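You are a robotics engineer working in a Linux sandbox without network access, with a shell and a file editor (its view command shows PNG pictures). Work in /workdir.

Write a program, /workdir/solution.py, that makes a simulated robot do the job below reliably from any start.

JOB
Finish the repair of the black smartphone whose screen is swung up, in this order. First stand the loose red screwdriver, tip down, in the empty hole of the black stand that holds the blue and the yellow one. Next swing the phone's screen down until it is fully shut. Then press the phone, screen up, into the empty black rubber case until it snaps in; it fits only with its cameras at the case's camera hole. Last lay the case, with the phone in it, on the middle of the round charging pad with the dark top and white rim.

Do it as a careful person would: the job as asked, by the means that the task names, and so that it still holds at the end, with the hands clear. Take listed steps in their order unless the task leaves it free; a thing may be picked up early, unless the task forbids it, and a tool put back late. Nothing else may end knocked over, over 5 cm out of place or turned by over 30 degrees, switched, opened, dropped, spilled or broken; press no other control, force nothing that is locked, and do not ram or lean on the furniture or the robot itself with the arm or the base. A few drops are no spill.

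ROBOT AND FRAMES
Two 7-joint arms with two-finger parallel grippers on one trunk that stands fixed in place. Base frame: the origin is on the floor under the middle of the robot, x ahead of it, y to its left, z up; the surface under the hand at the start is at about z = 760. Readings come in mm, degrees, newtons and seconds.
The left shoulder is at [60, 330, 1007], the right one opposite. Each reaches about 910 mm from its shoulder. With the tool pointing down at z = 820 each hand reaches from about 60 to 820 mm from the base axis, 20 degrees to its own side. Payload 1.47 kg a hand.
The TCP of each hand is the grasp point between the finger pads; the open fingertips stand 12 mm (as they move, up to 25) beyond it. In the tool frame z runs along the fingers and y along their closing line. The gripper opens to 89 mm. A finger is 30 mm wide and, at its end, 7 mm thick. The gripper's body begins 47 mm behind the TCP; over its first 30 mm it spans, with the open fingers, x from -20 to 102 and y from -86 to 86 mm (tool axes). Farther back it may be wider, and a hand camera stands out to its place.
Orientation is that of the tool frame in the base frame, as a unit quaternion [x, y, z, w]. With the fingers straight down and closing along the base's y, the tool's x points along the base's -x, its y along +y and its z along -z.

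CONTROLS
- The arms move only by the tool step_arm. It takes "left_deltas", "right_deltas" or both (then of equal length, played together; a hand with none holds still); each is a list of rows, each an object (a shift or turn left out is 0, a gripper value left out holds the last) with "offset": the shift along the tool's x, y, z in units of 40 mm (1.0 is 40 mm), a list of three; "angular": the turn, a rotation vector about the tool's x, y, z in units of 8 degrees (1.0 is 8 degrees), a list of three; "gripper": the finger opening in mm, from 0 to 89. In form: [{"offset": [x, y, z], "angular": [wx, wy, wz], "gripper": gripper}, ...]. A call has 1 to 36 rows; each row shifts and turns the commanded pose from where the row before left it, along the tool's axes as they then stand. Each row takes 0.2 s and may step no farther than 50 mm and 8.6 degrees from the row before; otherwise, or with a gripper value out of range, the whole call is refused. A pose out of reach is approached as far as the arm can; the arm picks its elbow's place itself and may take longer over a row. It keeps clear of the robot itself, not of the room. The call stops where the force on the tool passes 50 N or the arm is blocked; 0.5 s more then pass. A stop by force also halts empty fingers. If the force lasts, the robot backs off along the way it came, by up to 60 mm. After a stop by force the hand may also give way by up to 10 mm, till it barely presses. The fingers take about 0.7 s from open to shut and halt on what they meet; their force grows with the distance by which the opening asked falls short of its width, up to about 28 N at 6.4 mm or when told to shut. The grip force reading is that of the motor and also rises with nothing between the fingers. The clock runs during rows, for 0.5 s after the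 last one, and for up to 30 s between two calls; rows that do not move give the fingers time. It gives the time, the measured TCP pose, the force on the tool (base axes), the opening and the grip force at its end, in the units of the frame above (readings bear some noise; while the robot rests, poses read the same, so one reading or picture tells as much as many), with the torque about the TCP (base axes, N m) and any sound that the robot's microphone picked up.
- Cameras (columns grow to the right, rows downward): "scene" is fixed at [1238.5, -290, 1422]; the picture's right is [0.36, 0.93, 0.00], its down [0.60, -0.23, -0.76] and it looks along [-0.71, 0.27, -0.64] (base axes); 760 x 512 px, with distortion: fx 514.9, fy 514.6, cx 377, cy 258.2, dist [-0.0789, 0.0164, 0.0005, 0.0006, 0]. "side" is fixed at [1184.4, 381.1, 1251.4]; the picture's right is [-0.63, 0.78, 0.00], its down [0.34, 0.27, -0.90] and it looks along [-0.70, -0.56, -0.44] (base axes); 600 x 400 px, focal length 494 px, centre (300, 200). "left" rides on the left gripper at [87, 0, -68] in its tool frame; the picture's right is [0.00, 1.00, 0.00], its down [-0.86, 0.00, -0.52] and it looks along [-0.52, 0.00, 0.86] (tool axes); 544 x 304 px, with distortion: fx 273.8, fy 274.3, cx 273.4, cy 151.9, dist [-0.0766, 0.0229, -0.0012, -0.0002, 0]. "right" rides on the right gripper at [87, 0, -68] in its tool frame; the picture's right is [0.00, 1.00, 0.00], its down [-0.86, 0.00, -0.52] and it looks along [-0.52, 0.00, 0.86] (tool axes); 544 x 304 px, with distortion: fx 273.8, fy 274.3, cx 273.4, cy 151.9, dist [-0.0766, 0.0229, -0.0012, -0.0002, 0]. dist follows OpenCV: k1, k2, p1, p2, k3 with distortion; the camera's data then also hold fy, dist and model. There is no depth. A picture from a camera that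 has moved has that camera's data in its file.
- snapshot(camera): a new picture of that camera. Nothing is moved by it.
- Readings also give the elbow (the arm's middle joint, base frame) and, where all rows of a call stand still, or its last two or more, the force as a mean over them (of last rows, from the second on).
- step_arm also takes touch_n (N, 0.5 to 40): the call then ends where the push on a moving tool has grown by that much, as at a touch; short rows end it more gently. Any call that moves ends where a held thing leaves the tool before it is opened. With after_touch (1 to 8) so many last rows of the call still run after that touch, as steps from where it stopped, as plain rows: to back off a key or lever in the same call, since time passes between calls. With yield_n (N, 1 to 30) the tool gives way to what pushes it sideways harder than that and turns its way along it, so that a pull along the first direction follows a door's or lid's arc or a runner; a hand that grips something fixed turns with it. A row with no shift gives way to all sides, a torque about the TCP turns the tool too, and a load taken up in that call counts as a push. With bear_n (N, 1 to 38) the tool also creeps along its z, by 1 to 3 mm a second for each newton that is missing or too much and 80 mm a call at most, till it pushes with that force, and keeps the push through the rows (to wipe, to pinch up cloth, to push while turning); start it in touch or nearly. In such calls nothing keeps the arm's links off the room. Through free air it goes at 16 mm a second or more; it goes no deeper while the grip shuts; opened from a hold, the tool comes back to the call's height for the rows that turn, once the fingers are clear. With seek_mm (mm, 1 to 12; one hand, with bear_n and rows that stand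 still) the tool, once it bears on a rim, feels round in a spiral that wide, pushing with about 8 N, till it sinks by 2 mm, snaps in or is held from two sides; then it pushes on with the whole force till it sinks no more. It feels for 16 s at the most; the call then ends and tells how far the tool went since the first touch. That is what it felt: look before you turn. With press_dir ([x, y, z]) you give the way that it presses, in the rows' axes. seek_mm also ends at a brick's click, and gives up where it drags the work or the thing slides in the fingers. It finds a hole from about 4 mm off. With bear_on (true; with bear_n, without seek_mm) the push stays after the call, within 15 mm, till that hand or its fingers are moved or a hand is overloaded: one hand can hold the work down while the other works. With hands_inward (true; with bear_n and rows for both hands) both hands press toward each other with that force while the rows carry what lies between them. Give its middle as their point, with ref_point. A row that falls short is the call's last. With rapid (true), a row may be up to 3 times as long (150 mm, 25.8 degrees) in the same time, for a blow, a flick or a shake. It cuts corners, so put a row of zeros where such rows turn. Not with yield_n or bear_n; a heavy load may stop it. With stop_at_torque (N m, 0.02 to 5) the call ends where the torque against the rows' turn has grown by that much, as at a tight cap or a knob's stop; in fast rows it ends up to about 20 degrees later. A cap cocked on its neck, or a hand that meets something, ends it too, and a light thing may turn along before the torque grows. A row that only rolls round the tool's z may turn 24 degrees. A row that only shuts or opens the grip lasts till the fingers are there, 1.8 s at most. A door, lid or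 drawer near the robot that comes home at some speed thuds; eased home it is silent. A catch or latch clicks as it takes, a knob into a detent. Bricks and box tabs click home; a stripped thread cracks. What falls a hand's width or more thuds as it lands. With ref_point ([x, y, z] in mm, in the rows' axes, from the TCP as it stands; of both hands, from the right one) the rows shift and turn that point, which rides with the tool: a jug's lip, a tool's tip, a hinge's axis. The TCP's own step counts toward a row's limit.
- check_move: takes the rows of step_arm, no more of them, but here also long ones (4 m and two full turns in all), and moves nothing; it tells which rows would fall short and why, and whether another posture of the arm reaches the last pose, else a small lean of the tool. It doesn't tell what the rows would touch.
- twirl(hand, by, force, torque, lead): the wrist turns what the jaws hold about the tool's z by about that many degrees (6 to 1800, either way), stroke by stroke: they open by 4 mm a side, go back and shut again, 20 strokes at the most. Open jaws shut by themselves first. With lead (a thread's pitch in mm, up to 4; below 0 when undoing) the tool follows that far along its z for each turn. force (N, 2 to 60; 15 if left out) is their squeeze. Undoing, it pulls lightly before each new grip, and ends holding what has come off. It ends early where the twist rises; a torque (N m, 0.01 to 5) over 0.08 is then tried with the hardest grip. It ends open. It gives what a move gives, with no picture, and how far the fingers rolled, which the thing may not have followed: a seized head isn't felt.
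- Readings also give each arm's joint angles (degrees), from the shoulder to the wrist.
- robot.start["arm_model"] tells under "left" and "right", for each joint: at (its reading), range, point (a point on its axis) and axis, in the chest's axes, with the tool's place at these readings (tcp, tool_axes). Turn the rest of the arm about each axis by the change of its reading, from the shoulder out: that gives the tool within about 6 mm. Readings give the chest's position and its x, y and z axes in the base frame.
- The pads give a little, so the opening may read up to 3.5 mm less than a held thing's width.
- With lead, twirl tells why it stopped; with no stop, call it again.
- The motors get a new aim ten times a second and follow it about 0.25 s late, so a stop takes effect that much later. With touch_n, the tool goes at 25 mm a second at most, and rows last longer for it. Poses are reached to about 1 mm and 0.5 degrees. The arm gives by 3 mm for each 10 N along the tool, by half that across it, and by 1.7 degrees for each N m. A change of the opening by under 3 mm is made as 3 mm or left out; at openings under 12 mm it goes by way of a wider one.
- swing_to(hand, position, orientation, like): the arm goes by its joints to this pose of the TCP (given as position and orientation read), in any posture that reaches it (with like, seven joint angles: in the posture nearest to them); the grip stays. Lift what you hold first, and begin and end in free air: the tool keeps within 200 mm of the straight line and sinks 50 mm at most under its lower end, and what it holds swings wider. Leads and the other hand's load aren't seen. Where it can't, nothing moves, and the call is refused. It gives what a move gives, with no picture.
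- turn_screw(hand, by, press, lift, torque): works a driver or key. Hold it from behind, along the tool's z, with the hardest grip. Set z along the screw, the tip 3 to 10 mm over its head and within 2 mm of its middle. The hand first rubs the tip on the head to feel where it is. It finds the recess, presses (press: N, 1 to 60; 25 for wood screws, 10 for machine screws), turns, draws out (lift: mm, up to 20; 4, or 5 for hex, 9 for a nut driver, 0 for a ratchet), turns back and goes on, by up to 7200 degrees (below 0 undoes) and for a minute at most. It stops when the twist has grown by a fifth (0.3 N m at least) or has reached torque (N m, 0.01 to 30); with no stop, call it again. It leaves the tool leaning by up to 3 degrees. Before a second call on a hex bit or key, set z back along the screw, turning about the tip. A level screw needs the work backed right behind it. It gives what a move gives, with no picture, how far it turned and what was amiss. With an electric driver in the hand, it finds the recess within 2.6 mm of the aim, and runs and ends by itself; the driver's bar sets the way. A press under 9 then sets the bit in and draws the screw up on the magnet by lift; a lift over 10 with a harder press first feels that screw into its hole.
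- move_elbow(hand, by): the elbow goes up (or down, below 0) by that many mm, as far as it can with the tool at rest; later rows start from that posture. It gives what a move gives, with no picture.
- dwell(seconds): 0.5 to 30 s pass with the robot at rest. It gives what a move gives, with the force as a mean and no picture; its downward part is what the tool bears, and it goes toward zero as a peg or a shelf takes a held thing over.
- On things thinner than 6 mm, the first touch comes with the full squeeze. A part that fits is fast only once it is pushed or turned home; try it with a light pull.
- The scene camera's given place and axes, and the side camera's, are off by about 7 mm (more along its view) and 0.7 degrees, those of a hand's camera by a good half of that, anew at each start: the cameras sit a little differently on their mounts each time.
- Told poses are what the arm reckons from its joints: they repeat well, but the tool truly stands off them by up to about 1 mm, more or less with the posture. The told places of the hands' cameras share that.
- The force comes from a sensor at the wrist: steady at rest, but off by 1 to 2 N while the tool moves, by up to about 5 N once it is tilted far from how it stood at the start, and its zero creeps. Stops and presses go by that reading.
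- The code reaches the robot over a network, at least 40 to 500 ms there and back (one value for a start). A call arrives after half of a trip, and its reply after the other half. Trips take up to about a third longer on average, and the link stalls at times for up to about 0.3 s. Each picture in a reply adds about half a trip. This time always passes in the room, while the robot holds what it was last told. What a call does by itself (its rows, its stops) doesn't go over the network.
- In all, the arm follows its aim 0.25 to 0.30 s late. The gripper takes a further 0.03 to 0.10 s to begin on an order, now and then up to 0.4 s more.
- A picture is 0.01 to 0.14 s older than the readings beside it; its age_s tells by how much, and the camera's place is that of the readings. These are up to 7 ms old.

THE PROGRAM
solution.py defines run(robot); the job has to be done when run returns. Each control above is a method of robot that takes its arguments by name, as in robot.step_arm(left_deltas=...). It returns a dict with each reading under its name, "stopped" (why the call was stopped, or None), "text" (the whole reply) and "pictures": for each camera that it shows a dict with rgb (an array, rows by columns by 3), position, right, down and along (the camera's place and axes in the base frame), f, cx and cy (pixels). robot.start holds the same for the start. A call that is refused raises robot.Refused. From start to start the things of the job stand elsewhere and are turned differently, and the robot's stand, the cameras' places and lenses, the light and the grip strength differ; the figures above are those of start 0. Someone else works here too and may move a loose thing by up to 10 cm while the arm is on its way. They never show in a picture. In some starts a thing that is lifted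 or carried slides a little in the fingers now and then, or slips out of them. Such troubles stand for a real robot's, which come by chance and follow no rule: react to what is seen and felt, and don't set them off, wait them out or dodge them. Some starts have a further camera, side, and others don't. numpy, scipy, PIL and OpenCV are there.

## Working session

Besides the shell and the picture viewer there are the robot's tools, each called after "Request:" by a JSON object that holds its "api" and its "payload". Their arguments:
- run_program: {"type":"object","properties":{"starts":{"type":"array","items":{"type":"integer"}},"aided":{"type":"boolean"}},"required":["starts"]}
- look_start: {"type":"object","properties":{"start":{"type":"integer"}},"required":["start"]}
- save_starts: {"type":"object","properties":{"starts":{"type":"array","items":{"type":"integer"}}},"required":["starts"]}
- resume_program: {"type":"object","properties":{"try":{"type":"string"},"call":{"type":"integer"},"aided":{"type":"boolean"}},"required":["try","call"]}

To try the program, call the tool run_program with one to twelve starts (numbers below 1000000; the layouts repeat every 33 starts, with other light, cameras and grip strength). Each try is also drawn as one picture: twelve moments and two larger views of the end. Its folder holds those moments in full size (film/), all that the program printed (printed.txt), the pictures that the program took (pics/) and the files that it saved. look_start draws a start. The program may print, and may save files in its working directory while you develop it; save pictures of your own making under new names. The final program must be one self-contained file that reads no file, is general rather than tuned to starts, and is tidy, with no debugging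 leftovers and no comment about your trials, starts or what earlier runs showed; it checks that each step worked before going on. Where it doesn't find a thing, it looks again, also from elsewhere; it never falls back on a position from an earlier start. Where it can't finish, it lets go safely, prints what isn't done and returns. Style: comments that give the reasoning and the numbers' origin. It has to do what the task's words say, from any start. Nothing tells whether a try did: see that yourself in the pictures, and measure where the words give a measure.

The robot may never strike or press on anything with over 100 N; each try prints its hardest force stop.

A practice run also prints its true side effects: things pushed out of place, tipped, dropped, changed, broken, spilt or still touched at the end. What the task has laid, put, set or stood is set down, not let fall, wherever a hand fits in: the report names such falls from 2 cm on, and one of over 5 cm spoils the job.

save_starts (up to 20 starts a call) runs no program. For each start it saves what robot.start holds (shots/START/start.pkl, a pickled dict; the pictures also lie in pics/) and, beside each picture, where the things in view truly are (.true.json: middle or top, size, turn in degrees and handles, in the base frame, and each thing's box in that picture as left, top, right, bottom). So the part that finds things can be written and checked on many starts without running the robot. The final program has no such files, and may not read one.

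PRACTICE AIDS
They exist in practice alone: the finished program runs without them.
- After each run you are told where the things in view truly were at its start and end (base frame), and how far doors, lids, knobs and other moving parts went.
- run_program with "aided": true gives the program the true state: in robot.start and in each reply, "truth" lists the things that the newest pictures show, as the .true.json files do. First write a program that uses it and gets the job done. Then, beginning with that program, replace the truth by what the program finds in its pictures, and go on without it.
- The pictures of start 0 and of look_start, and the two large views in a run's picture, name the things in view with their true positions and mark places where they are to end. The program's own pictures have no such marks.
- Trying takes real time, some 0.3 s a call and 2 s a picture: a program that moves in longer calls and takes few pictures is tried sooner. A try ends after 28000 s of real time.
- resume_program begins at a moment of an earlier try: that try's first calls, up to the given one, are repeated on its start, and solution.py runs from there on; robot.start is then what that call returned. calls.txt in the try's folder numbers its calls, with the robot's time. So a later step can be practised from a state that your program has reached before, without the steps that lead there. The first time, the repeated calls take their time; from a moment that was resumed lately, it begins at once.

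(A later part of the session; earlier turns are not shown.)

```bash
cd /workdir && cat src/j0.py src/j1.py dev/note.py dev/x_drop.py lg.sh lg2.sh t.sh
```

```text
def like(model, pose, before):
    """Of a symmetric thing's two poses, the one nearer to how it lay before."""
    flipped = model.turns == 180 and abs(wrap(pose.yaw - before.yaw)) > 90
    return Pose(pose.p, pose.R @ turn(UP, 180 * flipped))

def recognise(model, views, near):
    flat = model.width > 50
    starts = search(model, views, near.p, 115, count=2)
    if flat:
        starts += search(model, views, near.p + 6 * UP, 45, yaws=near.yaw + np.arange(-28, 29, 4)) + [(0.25, near)]
    results = []
    for score, start in starts:
        start = like(model, start, near)
        pose, support = fit(model, views, start.at_height(near.p[2]), model.slack)
        if flat:
            propped, better = fit(model, views, start.at_height(TABLE + 7), PROPPED, (8, 5, 3, 1.5, 1.5))
            if better > support + 0.04 and TABLE - 5 < propped.p[2] < TABLE + 30:
                pose, support = propped, better
        results.append((score * support ** 2, pose, score, support))
    rating, pose, score, support = max(results, key=lambda entry: entry[0])
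    note('recognise', model, pose, len(views), round(score, 2), round(support, 2))
    return pose, rating


class Bench:
    def __init__(self, robot):
        readings, sounds = dict(robot.start), []
        self.hands = [Hand(robot, name, readings, sounds) for name in SIDE]
        self.surveys = []
        self.poses = {}
        self.close_views = []
        self.rods = None
        self.ways = None
        self.way = None
        self.attempt = 0
        self.survey([View(robot.start["pictures"][hand.name], hand.mount, hand.pose, hand.opening) for hand in self.hands])

    def survey(self, views):
        shift_x, shift_y, twist = ((0, 0, 0), (60, -70, 35), (-40, 80, -35))[len(self.surveys) % 3]
        for hand in self.hands:
            if self.surveys:
                self.make_room(hand)
            side = SIDE[hand.name]
            for x, y, z, yaw, pitch in ((420, 220, 25, -90, 0), (490, 200, 25, -15, 25), (400, 200, 25, 20, 10), (440, 200, -40, 90, 0)):
                if hand.travel(Pose([x + shift_x, (y + shift_y) * side, HIGH + z], tool((yaw + twist) * side, pitch))):
                    views.append(hand.look())
            if not self.surveys:
                calibrate([view for view in views if view.mount is hand.mount])
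            hand.park()
        self.surveys.append(views)
        return views

    def make_room(self, hand):
        for other in self.hands:
            if other is not hand:
                other.park()

    def hands_near(self, point):
        return sorted(self.hands, key=lambda hand: apart(point, hand.shoulder))

    def look_closely(self, point, twist=0):
        for hand in self.hands_near(point):
            self.make_room(hand)
            outward, views = bearing(point - hand.shoulder) + twist, []
            first = 1 if wrap(hand.pose.yaw - outward) > 0 else -1
            for yaw, pitch in ((60, 20), (-60, 20), (0, 10), (130, 0), (-130, 0)):
                view = hand.look_at(point, outward + first * yaw, pitch) if len(views) < 2 else None
                views += [view] if view else []
            if len(views) == 2:
                return views
        return []

    def inspect(self, model, guess, hidden=None, twist=0):
        before = self.poses.get(model)
        for _ in range(2):
            self.close_views = self.look_closely(guess.p, twist)
            if not self.close_views:
                return None
            pose, rating = recognise(model, [view.without(hidden) for view in self.close_views], guess)
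            expected = before and apart(pose.p, before.p) < 25 and abs(wrap(pose.yaw - before.yaw)) < 15
            if rating < model.enough * (0.6 if expected else 1):
                return None
            if apart(pose.p, guess.p) < 40:
                break
            guess = pose
        self.poses[model] = like(model, pose, before or pose)
        return self.poses[model]

    def guesses(self, model, hidden):
        known = [self.poses[model]] if model in self.poses else []
        yield from known * 2
        for views in ([] if known else self.surveys) + [None, None]:
            views = [view.without(hidden) for view in views or self.survey([])]
            ranked = []
            for score, pose in search(model, views, np.array([540, 0, TABLE]), (300, 700), 2.5):
                nearest = sorted(views, key=lambda view: apart(view.place, pose.p))[:4]
                ranked.append((score * fit(model, nearest, pose, model.slack)[1], pose))
                note('guess', model, pose, round(score, 2), round(ranked[-1][0], 2))
            yield from (pose for rank, pose in sorted(ranked, key=lambda entry: -entry[0]) if rank > model.enough / 3)

    def find(self, model, hidden=None):
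        for guess, twist in zip(self.guesses(model, hidden), itertools.cycle((0, 35, -35))):
            pose = self.inspect(model, guess, hidden, twist)
            if pose:
                return pose
        raise Trouble(f"the {model.name} is nowhere to be seen")

    def choose(self, options):
        ranked = sorted(((cost + hand.strain(poses), hand, option, poses) for cost, option, poses in options for hand in self.hands),
                        key=lambda entry: entry[0])
        ranked = [entry for entry in ranked if entry[0] < np.inf][:16]
        skip = self.attempt // 2 % max(sum(entry[0] < ranked[0][0] + 8 for entry in ranked), 1)
        for cost, hand, option, poses in ranked[skip:] + ranked[:skip]:
            self.make_room(hand)
            note('choose', None, None, hand.name, cost)
            if hand.travel(*poses):
                return hand, option
        raise Trouble("neither arm reaches")

    def close_in(self, hand, model, hover, hidden=None):
        for _ in range(3):
            before, view = self.poses[model], hand.look().without(hidden)
            pose, support = fit(model, [view], before)
            note('close_in', model, pose, round(support, 2))
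            if support < 0.5 or apart(pose.p, before.p) > 6:
                raise Trouble(f"the {model.name} is not where it was")
            self.poses[model] = pose
            if apart(pose.p, before.p) < 2.5:
                return pose
            hand.go(hover(pose))
        raise Trouble(f"the {model.name} doesn't lie still")



DRIVER_TIP = np.array([-55.0, 0.0, 6.0])
SOCKET_FLOOR, SOCKET_TOP = TABLE + 4, TABLE + 42

def rod_in(socket, colour, views):
    tops = grid(socket, 24, 2.0, TABLE + 110).reshape(-1, 1, 3)
    foot = socket + 33 * UP
    rods = foot + (tops - foot) * np.linspace(0.2, 1, 16)[:, None]
    scores = np.prod([colour(view.colours(rods)[0]).mean(1) for view in views], axis=0) ** (1 / len(views))
    return scores.max(), np.average(tops[:, 0], axis=0, weights=np.maximum(scores - 0.9 * scores.max(), 1e-9))

def check_stand(bench):
    stand = bench.find(STAND)
    sockets = stand.point([[x, 0, 0] for x in SOCKETS])
    rods = {colour: [rod_in(socket, colour, bench.close_views) for socket in sockets] for colour in (red, blue, yellow)}
    empty, b, y = max(itertools.permutations(range(3)), key=lambda order: rods[blue][order[1]][0] + rods[yellow][order[2]][0])
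    note('sockets', STAND, stand, [[round(float(r[0]), 2) for r in c] for c in rods.values()])
    bench.rods = np.array([*sockets, rods[red][empty][1], rods[blue][b][1], rods[yellow][y][1]])
    sides = [stand.yaw + a for a in ((180, 155, 205, 135, 225), (90, -90), (0, -25, 25, -45, 45))[empty]]
    return sockets[empty], sides, rods[red][empty][0] > 0.45

def driver_grip(driver, lean):
    R = tool(driver.yaw + 180, lean)
    p = driver.point(DRIVER_TIP + [80 + 1.3 * (30 - lean), 0, 0]) - R @ [-10, 0, 20]
    lowest = np.radians(lean)
    return Pose(p, R).at_height(driver.point([25, 0, 0])[2] + 24.8 * np.cos(lowest) + 15 * np.sin(lowest) + 0.3)

def driver_upright(grip_pose, socket, side, tip_height):
    axis = grip_pose.R[:, 0]
    R = tool(side, np.degrees(np.arctan2(axis[0], -axis[2])))
    R = Rotation.from_rotvec(np.cross(R @ axis, UP)).as_matrix() @ R
    return Pose(np.r_[socket[:2], tip_height] - R @ grip_pose.point(DRIVER_TIP), R)

def watch_driver(hand):
    before = hand.pose * hand.grip_pose
    pose, support = fit(DRIVER, [hand.look(past_load=False)], before, np.array([8, 3, 2, 0.02, 5, 3, 1]), (12, 8, 5, 3, 1.5, 1.5))
    note('watch', DRIVER, pose, round(support, 2), before.local(pose.point(DRIVER_TIP)) - DRIVER_TIP)
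    if support < 0.35:
        raise Trouble("the screwdriver has shifted in the fingers")
    hand.grip_pose = hand.pose.inverse() * pose

def carry_to_socket(hand, socket, sides):
    for side, tilt_last in itertools.product(sides, (False, True)):
        over = driver_upright(hand.grip_pose, socket, side, TABLE + 110)
        poses = [hand.pose.at_least(over.p[2]), *[Pose(over.p + 30 * UP, tool(side))] * tilt_last, over, over + -50 * UP]
        laps = hand.plan([*poses, over + -106 * UP])
        if laps:
            hand.go(*poses, laps=laps, step=30, angle=7)
            return side
    raise Trouble(f"the {hand.name} arm can't carry the screwdriver to the stand")

def feel_into_socket(hand, socket, side):
    def at(height, deeper=0.0, across=0.0):
        return driver_upright(hand.grip_pose, socket + turn(UP, side) @ [deeper, across, 0], side, TABLE + height)

    hand.go(at(50))
    if hand.touch(at(25), step=3):
        raise Trouble("the screwdriver's tip missed the hole")
    for spot in sorted(itertools.product(np.arange(-4.8, 5, 1.6), (0, -1.4, 1.4)), key=lambda spot: np.hypot(spot[0], 2.5 * spot[1])):
        hand.go(at(24.5, *spot))
        met = hand.touch(at(15, *spot), 2.5, step=1)
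        note('peck', DRIVER, hand.pose * hand.grip_pose, np.array(spot), met, (hand.pose * hand.grip_pose).point(DRIVER_TIP) - socket, hand.read('force'))
        if not met:
            return hand.touch(at(2, *spot), 2.5, step=1.5)
    raise Trouble("the screwdriver's handle won't enter the hole")

def stand_driver(bench):
    socket, sides, standing = check_stand(bench)
    if standing:
        return
    driver = bench.find(DRIVER)
    options = []
    for lean, side in itertools.product((30, 20), sides):
        grip = driver_grip(driver, lean)
        over, home = (driver_upright(grip.inverse() * driver, socket, side, z) for z in (TABLE + 110, SOCKET_FLOOR))
        options.append((len(options) / 2, (lean, side), [grip + 60 * UP, grip, grip.at_height(over.p[2]), over, home, home + -70 * home.R[:, 2]]))
    hand, (lean, side) = bench.choose(options)
    hand.set_opening(35)
    bench.close_in(hand, DRIVER, lambda pose: driver_grip(pose, lean) + 60 * UP)
    hand.go(driver_grip(bench.poses[DRIVER], lean) + 20 * UP)
    driver = bench.close_in(hand, DRIVER, lambda pose: driver_grip(pose, lean) + 20 * UP)
    grip = driver_grip(driver, lean)
    hand.touch(grip.at_height(grip.p[2] - (driver.p[2] - TABLE) - 1), 3)
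    hand.grasp(DRIVER, driver + (hand.pose.p[2] - grip.p[2]) * UP)
    hand.go(grip + 30 * UP, step=10)

    side = carry_to_socket(hand, socket, sorted(sides, key=lambda other: other != side))
    watch_driver(hand)
    feel_into_socket(hand, socket, side)
    driver = hand.pose * hand.grip_pose
    neck = red(hand.look(past_load=False).colours(driver.point(grid((-27, 0), (3, 2), 1.0, 6)))[0]).mean()
    note('inserted', DRIVER, driver, driver.point(DRIVER_TIP) - socket, neck)
    if neck > 0.3:
        raise Trouble("the screwdriver didn't go into the hole")
    hand.release()
    hand.go(hand.pose + -70 * hand.pose.R[:, 2], step=20)
    bench.poses[DRIVER] = Pose(socket, np.eye(3))
    if not check_stand(bench)[2]:
        raise Trouble("the screwdriver isn't in the stand")


def screen_arc(phone, flip):
    R = tool(phone.yaw + flip)
    spots = [(0, -45 + 58 * np.cos(a), 8 + 58 * np.sin(a)) for a in np.radians(np.arange(125, 14, -10))]
    spots = [(0, 0, 105), (*spots[0][:2], 105), *spots, (0, 29, 18)]
    return [Pose(phone.point(spot) + fingertip(0) * UP, R) for spot in spots]

def shut_screen(bench):
    lowered = bench.poses.get(SHUT_PHONE)
    phone = lowered and not bench.inspect(OPEN_PHONE, lowered) and bench.inspect(SHUT_PHONE, lowered)
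    is_up = not phone
    phone = phone or bench.find(OPEN_PHONE)
    hand, flip = bench.choose([(0, flip, screen_arc(phone, flip)[::7]) for flip in (0, 180)])
    hand.set_opening(0)
    if is_up:
        phone = bench.close_in(hand, OPEN_PHONE, lambda pose: screen_arc(pose, flip)[0])
        hand.sounds.clear()
        hand.go(*screen_arc(phone, flip)[1:3], step=20)
        hand.go(*screen_arc(phone, flip)[3:], step=7)
        bench.poses[SHUT_PHONE] = phone
    latch = screen_arc(phone, flip)[-1]
    hand.go(latch, step=20)
    hand.touch(latch + -14 * UP)
    note('screen touch', None, None, hand.pose.p[2] - fingertip(0) - TABLE, hand.sounds)
    lies_flat = not is_up and hand.pose.p[2] < latch.p[2] - 8
    latched = hand.press_until("click") or lies_flat
    if not latched:
        raise Trouble("the screen didn't click shut")


import builtins, pickle, time
np.set_printoptions(precision=1, suppress=True, linewidth=200)
_log=open('log.txt','w'); _T={}; _S={'t':0,'n':0}
def log(*a): builtins.print('t%.0f #%d'%(_S['t'],_S['n']),*a,file=_log,flush=True)
def print(*a): builtins.print(*a); log('!!',*a)
_NAMES={'case':('black phone case',180),'phone in its case':('black phone case',180),'open phone':('black smartphone',180),'shut phone':('black smartphone',180),'red screwdriver':('red precision screwdriver',-90),'driver stand':('black driver stand',90),'charging pad':('charging pad',0)}
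def note(tag,model,pose,*a):
    s=''
    if tag=='way':
        *a,route,hold=a; t=_T.get('black driver stand')
        if t:
            R=turn(UP,t['yaw']+135); b=np.array(t['centre'],float)+R@[367,50,0]; L=path(route[0],route[1:],[0]*9,10,5)
            a+=['bottle',min(CASE_BOX.distance(p.local(b)) for p in L)-25,min(box.distance((p*hold).local(b)) for p in L for box in HAND_OUTLINE)-25]
    if model is not None:
        n,dy=_NAMES[model.name]; t=_T.get(n); s='%s %s yaw %.1f'%(model.name,pose.p,pose.yaw)
        if t:
            c=np.array(t.get('centre',t.get('top')),float); mid=pose.point([0,0,6 if model is DRIVER else 3])
            s+=' ERR %s %.1f tilt %s/%.0f'%(mid-c,(pose.yaw-t['yaw']-dy+model.turns/2)%model.turns-model.turns/2,t.get('tilt'),np.degrees(np.arcsin(np.clip(pose.R[2,0],-1,1))))
    log(tag,s,*[round(x,2) if isinstance(x,float) else x for x in a])
class _Spy:
    def __init__(s,robot): s.r=robot; s.start=robot.start; s.Refused=robot.Refused; s.see(robot.start)
    def see(s,r):
        _S['t']=r.get('t',_S['t'])
        for t in r.get('truth') or []: _T[t['name']]=t
    def __getattr__(s,n):
        def f(**k):
            _S['n']+=1
            try: r=getattr(s.r,n)(**k)
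            except s.r.Refused as e: log('   refused',n,k.get('hand'),np.array(k.get('position',0)),str(e)[:90]); raise
            s.see(r)
            if n=='snapshot': _S['pic']=r['pictures'][k['camera']]
            if n=='check_move' and any('short' in x for x in r): log('   short',list(k)[0],r['text'][:110].replace('\n',' '))
            if r.get('stopped') and 'as much as was asked' not in r['stopped']: log('   STOP',r['stopped'][:100])
            if r.get('heard'): log('   heard',r['heard'])
            if n in('swing_to','step_arm'):
                h=k.get('hand') or ('left' if 'left_deltas' in k else 'right'); q=np.array(r[h+'_joint angles'])
                if abs(q[2])>45 or abs(q[4])>70 or q[5]<10 or abs(q[6])>170: log('   posture',n,h,np.array(r[h+'_position']),q.round())
            return r
        return f
_views=[]
_look=Hand.look
def _mylook(self,past_load=True):
    v=_look(self,past_load); _views.append(dict(pic=_S['pic'],n=_S['n'],hand=self.name,p=self.pose.p,R=self.pose.R,w=self.opening,mount=self.mount.copy(),load=self.load and self.load.name,grip=self.load and (self.grip_pose.p,self.grip_pose.R),truth={k:_T[k] for k,_ in _NAMES.values() if k in _T},q=self.read('joint angles')))
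    return v
Hand.look=_mylook
_run=run
def run(robot):
    t=time.time()
    try: _run(_Spy(robot))
    finally:
        pickle.dump(_views,open('views.pkl','wb')); log('end, real %.0f s'%(time.time()-t))
# deliberate drops: each model once, where it first comes within a random distance of its goal
_D={}
_move=Hand.move
def _dropmove(self,poses,laps=None,step=45,angle=8,**o):
    if self.holds and self.load in _D and not o:
        line=path(self.pose,poses,laps or [0]*len(poses),step,angle); goal,d=_D[self.load]
        fine=path(self.pose,poses,laps or [0]*len(poses),4,angle)
        g=np.array(_T[goal].get('centre',_T[goal].get('top')),float)
        hit=[i for i,p in enumerate(fine) if apart((p*self.grip_pose).p,g)<d and (p*self.grip_pose).p[2]>TABLE+18]
        if hit and hit[0]>0:
            k=int(np.argmin([np.linalg.norm(p.p-fine[hit[0]].p) for p in line]))
            self.send(to_rows(line[:max(k,1)]+path(line[max(k,1)-1],[fine[hit[0]]],[0],45,8)[1:])); self.trail+=[self.pose]
            log('DROP',self.load.name,d,(self.pose*self.grip_pose).p-g); del _D[self.load]
            self.send([{'gripper':min(self.opening+9,89)}]); self.send([{'gripper':0}]); return 'the held thing left the tool'
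    return _move(self,poses,laps,step,angle,**o)
Hand.move=_dropmove
_run0=_run
def _run(robot):
    rng=np.random.default_rng(int(abs(sum(robot.start['left_position'])+sum(robot.start['right_position']))*10)+SEED)
    if 'p' in WHAT: _D[SHUT_PHONE]=('black phone case',rng.uniform(*P_RANGE))
    if 'c' in WHAT: _D[CASED_PHONE]=('charging pad',rng.uniform(*C_RANGE))
    if 'd' in WHAT: _D[DRIVER]=('black driver stand',rng.uniform(*D_RANGE))
    else: STEPS[0]=('look',check_stand)
    _run0(robot)
SEED=0; WHAT='pc'; P_RANGE=(5,60); C_RANGE=(10,300); D_RANGE=(40,400)
#!/bin/bash
# condensed log of runs
for r in "$@"; do echo "== $r"; grep -v -E "guess|refused|posture|sockets|close_in|heard|recognise|screen touch" runs/$r/log.txt | sed -E 's/  +/ /g; s/\[ /[/g; s/ \]/]/g; s/(watch|peek|rise|seek|top|pressed|inserted|down|slid|laid|pad) [a-z ]+ \[[^]]*\] yaw [-0-9.]+/\1/' | cut -c1-150 | head -${N:-40}; done
#!/bin/bash
# log from the first match of $2 on
sed -n "/$2/,\$p" runs/$1/log.txt | grep -v -E "guess|posture|sockets|heard|screen touch" | sed -E 's/  +/ /g; s/\[ /[/g; s/ \]/]/g; s/ (shut phone|phone in its case|red screwdriver) \[/ [/' | cut -c1-${W:-140} | head -${N:-40}
#!/bin/bash
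cd /workdir; (cat src/m0.py src/v0.py src/v1.py src/v2.py src/j0.py src/j1.py $(ls src/j[2-8].py 2>/dev/null) dev/ld2.py; cat) > /tmp/t$$.py; python3 /tmp/t$$.py
```

```bash
cd /workdir && ls runs | tail -8; W=190 N=70 ./lg2.sh 032_start16 "DROP"; ls runs/032_start16; cat runs/032_start16/printed.txt | tail -20
```

```text
031_start8
031_start9
032_start11
032_start14
032_start16
032_start4
032_start5
032_start6
t141 #64 DROP shut phone 35.46704964291764 [-10.4 32.5 25.]
t143 #66 !! Trying to press the phone into its case: the shut phone slipped out of the fingers.
t153 #73 recognise [379.7 3.1 772.7] yaw 42.0 ERR [-0.3 1.1 2.7] 0.0 tilt 0/0 2 0.75 0.96
t153 #73 refit case [389.2 -28.9 760.] yaw 41.6 ERR [-0.8 1.1 -2.] -0.4 tilt 0/-0 0.95
t157 #74 choose right 2.27
t162 #79 close_in [381.7 1.3 772.7] yaw 41.8 ERR [1.7 -0.7 2.7] -0.2 tilt 0/0 0.99
t164 #81 close_in [381.5 1.3 772.7] yaw 41.8 ERR [1.5 -0.6 2.7] -0.2 tilt 0/0 0.98
t181 #90 felt [381.5 1.3 770.3] yaw 41.8 ERR [1.5 -0.7 0.3] -0.2 tilt 0/0 tilt 0.3 seen 772.73 1.52
t182 #92 close_in [381.3 0.7 770.3] yaw 42.0 ERR [1.3 -1.3 0.3] 0.0 tilt 0/0 0.96
t186 #96 watch [383.9 -1.3 770.3] yaw 42.5 ERR [1.8 -2.3 -0.7] 0.5 tilt 2/0 0.68 [0.6 -2.9 -0.]
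t190 #101 peek case [390.7 -31. 760.] yaw 41.8 ERR [0.7 -1. -2.] -0.2 tilt 0/-0 1.0 [-0.3 -2.6 -0.] 0.17
t190 #102 watch [423.6 -47.8 789.9] yaw 41.2 ERR [1.7 -2.8 -0.1] 0.2 tilt 2/-0 0.67 [0. -0.6 0.]
t196 #106 rise [391. -30.9 769.5] yaw 41.7 ERR [1. -1.9 -0.5] -0.3 tilt 2/0 [0.3 0.1 9.5]
t198 #110 peek case [390.7 -31. 760.] yaw 41.8 ERR [0.7 -1. -2.] -0.2 tilt 0/-0 1.0 [0.1 0. -0.] 0.0
t198 #111 watch [426.4 -45.5 789.7] yaw 41.4 ERR [3.4 -0.5 -0.3] -0.6 tilt 2/-0 0.47 [2.6 -0.7 -0.]
t205 #117 rise [391.3 -30.7 770.4] yaw 41.7 ERR [3.3 -0.7 -0.6] -0.3 tilt 2/0 [0.6 0.3 10.4]
t212 #122 top [390.7 -31. 760.] yaw 41.8 ERR [2.7 -2. -6.] -0.2 tilt 7/0 0 15.83 ['click']
t220 #126 pressed 6.26 ['click'] [1.8 -3.5 21.4]
t221 #127 STOP stopped in row 1 (right hand): the held thing left the tool; the commanded pose is now the measured 
t225 #130 top [390.7 -31. 760.] yaw 41.8 ERR [1.7 -3. -6.] -0.2 tilt 7/0 40 15.53 ['click']
t229 #132 top [390.7 -31. 760.] yaw 41.8 ERR [2.7 -4. -6.] -0.2 tilt 7/0 -40 15.43 ['click']
t236 #137 nudge [np.float64(15.533333333333417), np.float64(15.433333333333394)] 78.1
t243 #142 top [390.7 -31. 760.] yaw 41.8 ERR [1.7 -2. -6.] -0.2 tilt 7/0 0 15.93 ['click']
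t248 #145 STOP stopped in row 1 (right hand): the held thing left the tool; the commanded pose is now the measured 
t250 #146 pressed 12.33 ['click'] [-8.5 -6.3 33.1]
t251 #147 STOP stopped in row 1 (right hand): the held thing left the tool; the commanded pose is now the measured 
t255 #150 top [390.7 -31. 760.] yaw 41.8 ERR [2.7 -4. -6.] 0.8 tilt 7/0 40 15.93 ['click']
t259 #152 top [390.7 -31. 760.] yaw 41.8 ERR [2.7 -4. -6.] 0.8 tilt 7/0 -40 15.63 ['click']
t266 #157 nudge [np.float64(15.933333333333394), np.float64(15.633333333333326)] 78.1
t273 #162 top [390.7 -31. 760.] yaw 41.8 ERR [1.7 -3. -6.] -0.2 tilt 7/0 0 15.73 ['click']
t275 #163 STOP stopped in row 6 (right hand): the force on the tool passed its limit at 50 N (the readings are from
t281 #166 pressed 12.22 ['click'] [-11.8 -6.2 39.]
t282 #167 STOP stopped in row 1 (right hand): the held thing left the tool; the commanded pose is now the measured 
t286 #170 top [390.7 -31. 760.] yaw 41.8 ERR [0.7 -4. -6.] -0.2 tilt 7/0 40 15.63 ['click']
t289 #172 top [390.7 -31. 760.] yaw 41.8 ERR [1.7 -4. -6.] -0.2 tilt 7/0 -40 16.03 ['click']
t296 #177 nudge [np.float64(15.633333333333326), np.float64(16.033333333333417)] 78.1
t298 #179 !! Trying to press the phone into its case: the phone doesn't snap in.
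t306 #184 recognise [402.5 -34.3 760.] yaw 41.8 ERR [13.5 -6.3 -6.] 0.8 tilt 7/0 2 0.2 0.56
t306 #184 refit case [391.3 -30.6 760.] yaw 42.0 ERR [0.3 0.4 -2.] -0.0 tilt 0/0 0.79
t310 #185 choose left -12.55
t320 #191 top [391.3 -30.6 760.] yaw 42.0 ERR [3.3 -3.6 -6.] 1.0 tilt 7/0 0 15.73 ['click']
t325 #194 STOP stopped in row 6 (left hand): the force on the tool passed its limit at 97 N (the readings are from 
t325 #194 pressed 10.33 ['click', 'snap'] [-1.7 1.2 2.3]
t338 #201 recognise charging pad [605.1 -218.9 760.] yaw 0.0 ERR [0.1 -0.9 -7.] 0.0 tilt None/-0 2 0.69 1.0
t360 #211 recognise [392. -31.1 760.] yaw 41.9 ERR [1. -0.1 -2.] -0.1 tilt 0/0 2 0.78 0.97
t360 #211 choose right 11.34
t366 #214 way [7.4, 264.0, -18.0, 6.0, 0.0, 12.0, 42.0] 0 right bottle 36.52 17.94
t367 #216 close_in [392.2 -31.2 760.] yaw 42.1 ERR [1.2 -0.2 -2.] 0.1 tilt 0/0 0.95
t368 #218 close_in [392.3 -31.7 760.] yaw 42.0 ERR [1.3 -0.7 -2.] 0.0 tilt 0/0 1.0
t374 #222 DROP phone in its case 283.1370372849598 [-213.5 185.8 8.7]
t376 #224 !! Trying to lay the case on the charging pad: the phone in its case slipped out of the fingers.
t387 #231 recognise [391.5 -32.2 760.] yaw 41.6 ERR [0.5 -0.2 -2.] -0.4 tilt 0/0 2 0.78 0.97
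t387 #231 choose right 11.34
t392 #234 way [7.4, 264.0, -18.0, 6.0, 0.0, 12.0, 42.0] 0 right bottle 36.52 17.98
t393 #236 close_in [391.9 -32.3 760.] yaw 41.8 ERR [0.9 -0.3 -2.] -0.2 tilt 0/0 0.95
t411 #245 felt [391.9 -32.3 759.7] yaw 41.8 ERR [0.9 -0.3 -2.3] -0.2 tilt 0/0 tilt 0.23 seen 760.0 0.0
t412 #247 close_in [391.6 -32.5 760.] yaw 41.7 ERR [0.6 -0.5 -2.] -0.3 tilt 0/-0 1.0
t423 #253 peek charging pad [605.4 -219.2 760.] yaw -0.0 ERR [0.4 -1.2 -7.] -0.0 tilt None/-0 1.0 [0.4 -0.4 0.]
t428 #255 down [622.5 -220.3 770.2] yaw -96.4 ERR [0.5 -0.3 -1.8] -0.4 tilt 0/-0 True [-0.4 0.4 0.2] [-0.3 0. -1.8]
t430 #257 slid [611. -219.8 771.4] yaw -95.9 ERR [-0.1 0.2 -1.6] 0.1 tilt 0/-0 False [-0. -0.4 1.4] [-0.2 -0.2 -2.4]
t441 #265 recognise [611.2 -219.3 770.] yaw -95.6 ERR [0.2 -0.3 -2.] 0.4 tilt 1/-0 2 0.81 0.96
t441 #265 laid [611.2 -219.3 770.] yaw -95.6 ERR [0.2 -0.3 -2.] 0.4 tilt 1/-0 0.0 green 283.31268
t441 #265 pad charging pad [603.7 -219.1 760.] yaw -0.0 ERR [-1.3 -0.1 -7.] -0.0 tilt None/-0 0.93 [0.6 -7.5 -10.]
t445 #266 end, real 675 s
calls.txt
film
film.png
log.txt
pics
printed.txt
solution.py
views.pkl
Trying to press the phone into its case: the shut phone slipped out of the fingers.
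Trying to press the phone into its case: the phone doesn't snap in.
Trying to lay the case on the charging pad: the phone in its case slipped out of the fingers.
```

```bash
cd /workdir && grep -h -E "pressed|top |nudge" runs/0[23]*/log.txt | sed -E 's/  +/ /g; s/\[ /[/g; s/ \]/]/g; s/(top) [a-z ]+ \[[^]]*\] yaw [-0-9.]+/\1/' | cut -c1-150 | tail -90
```

```text
t177 #104 top ERR [-10.4 -12.4 -10.] -0.8 tilt 0/-0 0 19.04 ['click']
t212 #125 top ERR [-2.4 -10.4 -8.] -0.8 tilt 11/-0 0 17.44 ['click']
t245 #147 top ERR [9.6 -11.4 -8.] -0.8 tilt 11/-0 0 17.74 ['click']
t256 #154 top ERR [7.6 -11.4 -8.] -0.8 tilt 11/-0 40 17.64 ['click']
t260 #156 top ERR [7.6 -11.4 -8.] -0.8 tilt 11/-0 -40 17.54 ['click']
t267 #161 nudge 0.1 71.2
t273 #166 top ERR [9.6 -1.4 -7.] 1.2 tilt 9/-0 0 18.04 ['click']
t286 #173 top ERR [8.6 -2.4 -7.] 0.2 tilt 9/-0 40 17.94 ['click']
t289 #175 top ERR [8.6 -2.4 -7.] 0.2 tilt 9/-0 -40 17.34 ['click']
t296 #180 nudge 0.6 57.6
t305 #186 top ERR [9.6 7.6 -6.] -0.8 tilt 7/-0 0 17.44 ['click']
t317 #193 top ERR [34.6 8.6 -6.] -3.8 tilt 7/-0 40 18.04 ['click']
t320 #195 top ERR [34.6 7.6 -6.] -3.8 tilt 7/-0 -40 17.24 ['click']
t327 #200 nudge 0.8 48.8
t337 #206 top ERR [31.6 5.6 -2.] 0.2 tilt 0/-0 0 10.54 ['click', 'snap']
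t337 #206 pressed shut phone [355.6 -22.4 760.] yaw 174.2 ERR [31.6 5.6 -2.] 0.2 tilt 0/-0 10.53 ['click', 'snap'] [0.2 0.2 0.4]
t77 #37 screen pressed 8.4 ['click'] [-4.2 3.1 11.3]
t163 #85 top ERR [-10.6 -34.1 -10.] 1.1 tilt 0/-0 0 19.44 ['click']
t175 #92 top ERR [16.4 -54.1 -10.] 6.1 tilt 0/-0 40 19.44 ['click']
t180 #94 top ERR [16.4 -54.1 -10.] 6.1 tilt 0/-0 -40 4.04 ['click']
t188 #99 nudge 15.4 0.0
t222 #118 top ERR [21.4 -49.1 -10.] 6.1 tilt 0/-0 0 19.04 ['click']
t236 #125 top ERR [45.4 -70.1 -10.] 10.1 tilt 0/-0 40 19.24 ['click']
t240 #127 top ERR [45.4 -70.1 -10.] 10.1 tilt 0/-0 -40 4.84 ['click', 'thud, click']
t248 #132 nudge 14.4 0.0
t260 #138 top ERR [45.4 -70.1 -10.] 10.1 tilt 0/-0 0 5.34 ['click', 'thud, click']
t411 #220 top ERR [43.8 -69.4 -10.] 9.9 tilt 0/-0 0 5.14 ['click', 'thud, click']
t563 #301 top ERR [43.6 -69.3 -10.] 9.9 tilt 0/-0 0 5.24 ['click', 'thud, click']
t720 #387 top ERR [43.5 -69.4 -10.] 9.9 tilt 0/-0 0 4.94 ['click', 'thud, click']
t892 #479 top ERR [43.6 -69.5 -10.] 9.9 tilt 0/-0 0 5.04 ['click', 'thud, click']
t1057 #565 top ERR [43.6 -69.4 -10.] 9.9 tilt 0/-0 0 4.45 ['click', 'thud, click']
t67 #36 screen pressed 8.8 ['click'] [0.2 -0.4 0.5]
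t162 #105 top ERR [2.1 -4.5 -6.] -0.5 tilt 4/0 0 15.33 ['click', 'click', 'click']
t198 #126 top ERR [1.1 -3.5 -6.] -0.5 tilt 4/0 0 15.13 ['click', 'click', 'click']
t211 #133 top ERR [0.1 -4.5 -6.] 0.5 tilt 4/0 40 12.63 ['click', 'click', 'click']
t214 #135 top ERR [0.1 -4.5 -6.] 0.5 tilt 4/0 -40 17.43 ['click', 'click', 'click']
t221 #140 nudge -4.8 71.8
t230 #146 top ERR [-0.9 1.5 -2.] -0.5 tilt 0/0 0 10.13 ['click', 'click', 'click', 'snap']
t230 #146 pressed shut phone [376.1 -10.5 760.] yaw -59.5 ERR [-0.9 1.5 -2.] -0.5 tilt 0/0 10.13 ['click', 'click', 'click', 'snap'] [0.2 -0.1 0.5]
t85 #37 screen pressed 8.3 ['click'] [-4.9 2.6 12.]
t230 #124 top ERR [-0.5 -2.6 -6.] -0.1 tilt 3/0 0 14.83 ['click']
t276 #145 top ERR [-14.5 -14.6 -6.] 0.9 tilt 4/0 0 14.63 ['click']
t292 #152 top ERR [-35.5 -39.6 -8.] -1.1 tilt 5/0 40 16.93 ['click', 'click']
t297 #154 top ERR [-35.5 -39.6 -8.] -1.1 tilt 5/0 -40 4.53 ['click', 'click']
t306 #159 nudge 12.4 71.6
t317 #165 top ERR [-30.5 -34.6 -8.] -1.1 tilt 5/0 0 13.53 ['click', 'click']
t359 #187 top ERR [-53.5 -60.6 -11.] -0.1 tilt 8/0 0 10.83 ['click', 'click']
t405 #210 top ERR [-71.1 -83.9 -8.] -0.2 tilt 7/0 0 3.73 ['click', 'click']
t574 #300 top ERR [-71.8 -84.7 -8.] -0.1 tilt 7/0 0 5.33 ['click', 'click']
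t718 #369 top ERR [-71.4 -84.4 -8.] -0.2 tilt 7/0 0 4.23 ['click', 'click']
t870 #451 top ERR [-71.1 -84.2 -8.] -0.1 tilt 7/0 0 4.43 ['click', 'click']
t68 #37 screen pressed 8.3 ['click'] [-4.1 1.5 11.5]
t169 #104 top ERR [-2.4 1.3 -2.] 0.5 tilt 0/0 0 9.93 ['click', 'snap']
t169 #104 pressed shut phone [354.6 -26.7 760.] yaw -5.5 ERR [-2.4 1.3 -2.] 0.5 tilt 0/0 9.93 ['click', 'snap'] [-0.2 0. 0.4]
t68 #36 screen pressed 9.4 ['click'] [-0.3 -0.5 -0.2]
t176 #121 top ERR [-0.8 -1. -2.] 0.2 tilt 0/0 0 10.33 ['click', 'snap']
t176 #121 pressed shut phone [399.2 24. 760.] yaw -47.8 ERR [-0.8 -1. -2.] 0.2 tilt 0/0 10.33 ['click', 'snap'] [0.4 -0.6 0.6]
t86 #36 pressed 8.8 ['click'] [-0.4 0.1 0.6]
t184 #106 top ERR [-1.6 -0.4 -2.] -0.2 tilt 0/0 0 10.33 ['click', 'snap']
t184 #106 pressed 10.34 ['click', 'snap'] [0.4 -0.4 1.8]
t88 #37 pressed 8.4 ['click'] [-5.3 2.2 12.4]
t203 #112 top ERR [0.1 0.8 -2.] 0.3 tilt 0/0 0 10.73 ['click', 'snap']
t203 #112 pressed 10.74 ['click', 'snap'] [0.1 0.1 0.5]
t89 #36 pressed 9.4 ['click'] [-0.2 0. 0.2]
t212 #122 top ERR [2.7 -2. -6.] -0.2 tilt 7/0 0 15.83 ['click']
t220 #126 pressed 6.26 ['click'] [1.8 -3.5 21.4]
t225 #130 top ERR [1.7 -3. -6.] -0.2 tilt 7/0 40 15.53 ['click']
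t229 #132 top ERR [2.7 -4. -6.] -0.2 tilt 7/0 -40 15.43 ['click']
t236 #137 nudge [np.float64(15.533333333333417), np.float64(15.433333333333394)] 78.1
t243 #142 top ERR [1.7 -2. -6.] -0.2 tilt 7/0 0 15.93 ['click']
t250 #146 pressed 12.33 ['click'] [-8.5 -6.3 33.1]
t255 #150 top ERR [2.7 -4. -6.] 0.8 tilt 7/0 40 15.93 ['click']
t259 #152 top ERR [2.7 -4. -6.] 0.8 tilt 7/0 -40 15.63 ['click']
t266 #157 nudge [np.float64(15.933333333333394), np.float64(15.633333333333326)] 78.1
t273 #162 top ERR [1.7 -3. -6.] -0.2 tilt 7/0 0 15.73 ['click']
t281 #166 pressed 12.22 ['click'] [-11.8 -6.2 39.]
t286 #170 top ERR [0.7 -4. -6.] -0.2 tilt 7/0 40 15.63 ['click']
t289 #172 top ERR [1.7 -4. -6.] -0.2 tilt 7/0 -40 16.03 ['click']
t296 #177 nudge [np.float64(15.633333333333326), np.float64(16.033333333333417)] 78.1
t320 #191 top ERR [3.3 -3.6 -6.] 1.0 tilt 7/0 0 15.73 ['click']
t325 #194 pressed 10.33 ['click', 'snap'] [-1.7 1.2 2.3]
t96 #37 pressed 8.5 ['click'] [-4.4 2.8 11.4]
t239 #124 top ERR [0.4 0.1 -2.] 0.1 tilt 0/0 0 10.73 ['click', 'snap']
t239 #124 pressed 10.74 ['click', 'snap'] [0.4 -0.4 0.4]
t87 #36 pressed 8.8 ['click'] [0.1 -0.2 0.8]
t212 #124 top ERR [-2.3 -1.7 -2.] 0.3 tilt 0/0 0 9.93 ['click', 'snap']
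t212 #124 pressed 9.93 ['click', 'snap'] [0.2 -0.3 0.7]
t104 #37 pressed 8.5 ['click'] [-4.7 3.6 13.1]
t377 #187 top ERR [-0.6 -0.3 -5.] -1.5 tilt 6/0 0 15.23 ['click']
t380 #188 pressed 9.62 ['click', 'snap'] [-2. 1.6 11.6]
```

```bash
cd /workdir && grep -E " top " runs/0[123]*/log.txt | sed -E 's/  +/ /g; s/\[ /[/g; s/ \]/]/g; s/(top) [a-z ]+ \[[^]]*\] yaw [-0-9.]+/\1/' | awk '{for(i=1;i<=NF;i++) if($i ~ /^\[.click/){v=$(i-1); a=$(i-2); if (a==0 && v>7 && v<14) print $1, v, ($0 ~ /snap/)?"snap":"NO"; break}}' | sed 's/runs.//; s/.log.txt:t[0-9]*//' | paste - - - - ; echo; grep -E " rise " runs/0[23]*/log.txt | sed -E 's/  +/ /g; s/\[ /[/g; s/ \]/]/g; s/(rise) [a-z ]+ \[[^]]*\] yaw [-0-9.]+/\1/; s/runs.//; s/.log.txt:t[0-9]*//' | cut -c1-100 | tail -50; cat dev/x_wig.py
```

```text
031_start11 10.53 snap	031_start12 10.53 snap	031_start14 10.54 snap	031_start5 10.13 snap
031_start6 13.53 NO	031_start6 10.83 NO	031_start8 9.93 snap	031_start9 10.33 snap
032_start11 10.33 snap	032_start14 10.73 snap	032_start4 10.73 snap	032_start5 9.93 snap

022_start0 #678 rise ERR [0.6 -0.4 -1.9] -0.2 tilt 0/-1 9.7 [0.4 0.4 -0.3]
024_start10 #101 rise ERR [-1.4 0.4 -0.2] -0.2 tilt 1/-1 8.8 [-0.4 -0.2 -1.2]
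024_start13 #119 rise ERR [0. -0.4 -0.1] 0.2 tilt 0/0 9.9 [-0.6 0.3 -0.1]
025_start1 #126 rise ERR [1.8 0.7 -0.2] 0.2 tilt 0/-0 [-0.2 0.2 9.8]
025_start10 #101 rise ERR [-1.8 -1.9 0.3] -1.0 tilt 0/0 [-0.1 0.2 7.3]
025_start20 #99 rise ERR [-0.9 1.4 0.2] -0.2 tilt 0/-0 [0.3 0.3 8.2]
025_start3 #221 rise ERR [0.1 0.3 -0.1] -0.0 tilt 0/-0 [0.6 0.2 7.9]
028_start0 #106 rise ERR [1.3 -0.7 -0.4] 0.3 tilt 0/0 [-0. -0.1 9.6]
028_start0 #117 rise ERR [1.4 -0. -0.2] 0.2 tilt 0/-0 [-0.1 0.7 8.8]
028_start2 #104 rise ERR [1.1 1.6 0.3] 0.6 tilt 1/-0 [-0.2 -0.1 9.3]
028_start2 #115 rise ERR [2.2 2.1 0.2] 0.6 tilt 0/0 [0. -0.1 9.2]
028_start7 #176 rise ERR [0.7 -0.5 0.2] -0.4 tilt 1/0 [-0.1 0.5 9.2]
028_start7 #186 rise ERR [1.7 -0.7 -0.6] -0.5 tilt 0/-0 [-0.2 0.2 8.4]
031_start11 #103 rise ERR [-1.8 1. 5.6] -0.3 tilt 0/0 [0. 0.4 9.6]
031_start11 #114 rise ERR [-1.4 -0.2 4.8] -0.5 tilt 0/0 [-0.3 0.3 9.8]
031_start12 #103 rise ERR [-0.7 -1.5 0.] 0.3 tilt 1/0 [0.5 -0.3 11.]
031_start12 #114 rise ERR [-1.3 -1.2 0.2] 0.4 tilt 1/-0 [-0.3 0. 10.2]
031_start5 #100 rise ERR [0.7 -4.3 -6.4] -0.4 tilt 10/-0 [-0.4 0.1 8.6]
031_start6 #108 rise ERR [-0.8 -1.7 -1.5] -0.1 tilt 6/-0 [-0.3 -0.3 12.5]
031_start6 #119 rise ERR [-0.4 -0.9 -1.] -0.1 tilt 6/0 [0. 0.7 12.]
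031_start8 #84 rise ERR [-0.5 0.3 -0.3] 0.6 tilt 1/-1 [-0.1 0. 9.7]
031_start9 #105 rise ERR [-1.2 -0.1 0.5] 0.1 tilt 2/-0 [0.5 -0.1 11.5]
031_start9 #116 rise ERR [-0.4 -0.1 0.5] 0.1 tilt 2/-0 [0.5 -0.2 11.5]
032_start11 #101 rise ERR [-1.6 -0.5 -0.] -0.3 tilt 1/0 [0.1 -0.1 9.]
032_start14 #107 rise ERR [0. 0.3 0.2] 0.1 tilt 0/0 [-0.1 -0.5 8.2]
032_start16 #106 rise ERR [1. -1.9 -0.5] -0.3 tilt 2/0 [0.3 0.1 9.5]
032_start16 #117 rise ERR [3.3 -0.7 -0.6] -0.3 tilt 2/0 [0.6 0.3 10.4]
032_start4 #108 rise ERR [2. 0.7 2.4] -0.1 tilt 0/-0 [0. 0.2 11.4]
032_start4 #119 rise ERR [1.8 0.5 2.] -0.1 tilt 0/-0 [0.4 -0.6 9.]
032_start5 #108 rise ERR [-1.5 -2. 0.5] 0.5 tilt 3/-0 [0.2 -0. 10.5]
032_start5 #119 rise ERR [-1.8 -2. 0.5] 0.4 tilt 3/-0 [-0.5 -0.3 7.5]
032_start6 #171 rise ERR [-0.7 -0.2 0.1] -0.4 tilt 1/0 [-0. -0. 11.1]
032_start6 #182 rise ERR [-0.3 -1.7 -0.5] -1.4 tilt 0/-0 [0.3 -0.4 9.5]
MODE='spiral'
def _run(robot):
    readings=dict(robot.start); hand=Hand(robot,'right',readings)
    def T():
        a=_T.get('black smartphone',{}); b=_T.get('black phone case',{})
        return a.get('centre'), a.get('tilt'), a.get('yaw'), b.get('centre'), b.get('yaw')
    def st(tag): log(tag,hand.pose.p-base.p,round(hand.pose.p[2]-fingertip(20)-TABLE,1),hand.read('force'),hand.sounds,T())
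    base=hand.pose; st('start')
    hand.touch(base+-19*UP,step=1.5); st('touch')
    if MODE=='seek':
        r=robot.step_arm(right_deltas=[{}]*6,bear_n=24,seek_mm=5); hand.take(r); log(r['text'][:600]); st('seek')
    else:
        for force,rad in ((6,2),(6,3.5),(12,3.5),(20,4)):
            if hand.heard('snap'): break
            pts=[np.zeros(3)]+[rad*heading(a) for a in range(0,361,45)]+[np.zeros(3)]
            rows=[{'offset':((b-a)/40).tolist()} for a,b in zip(pts,pts[1:])]
            s=hand.send([{}]*2+rows,bear_n=force); st('wiggle %s %s %s'%(force,rad,s))
    hand.press_until('snap'); st('pressed')
    hand.move([base+40*UP]); hand.look(); st('end')
```

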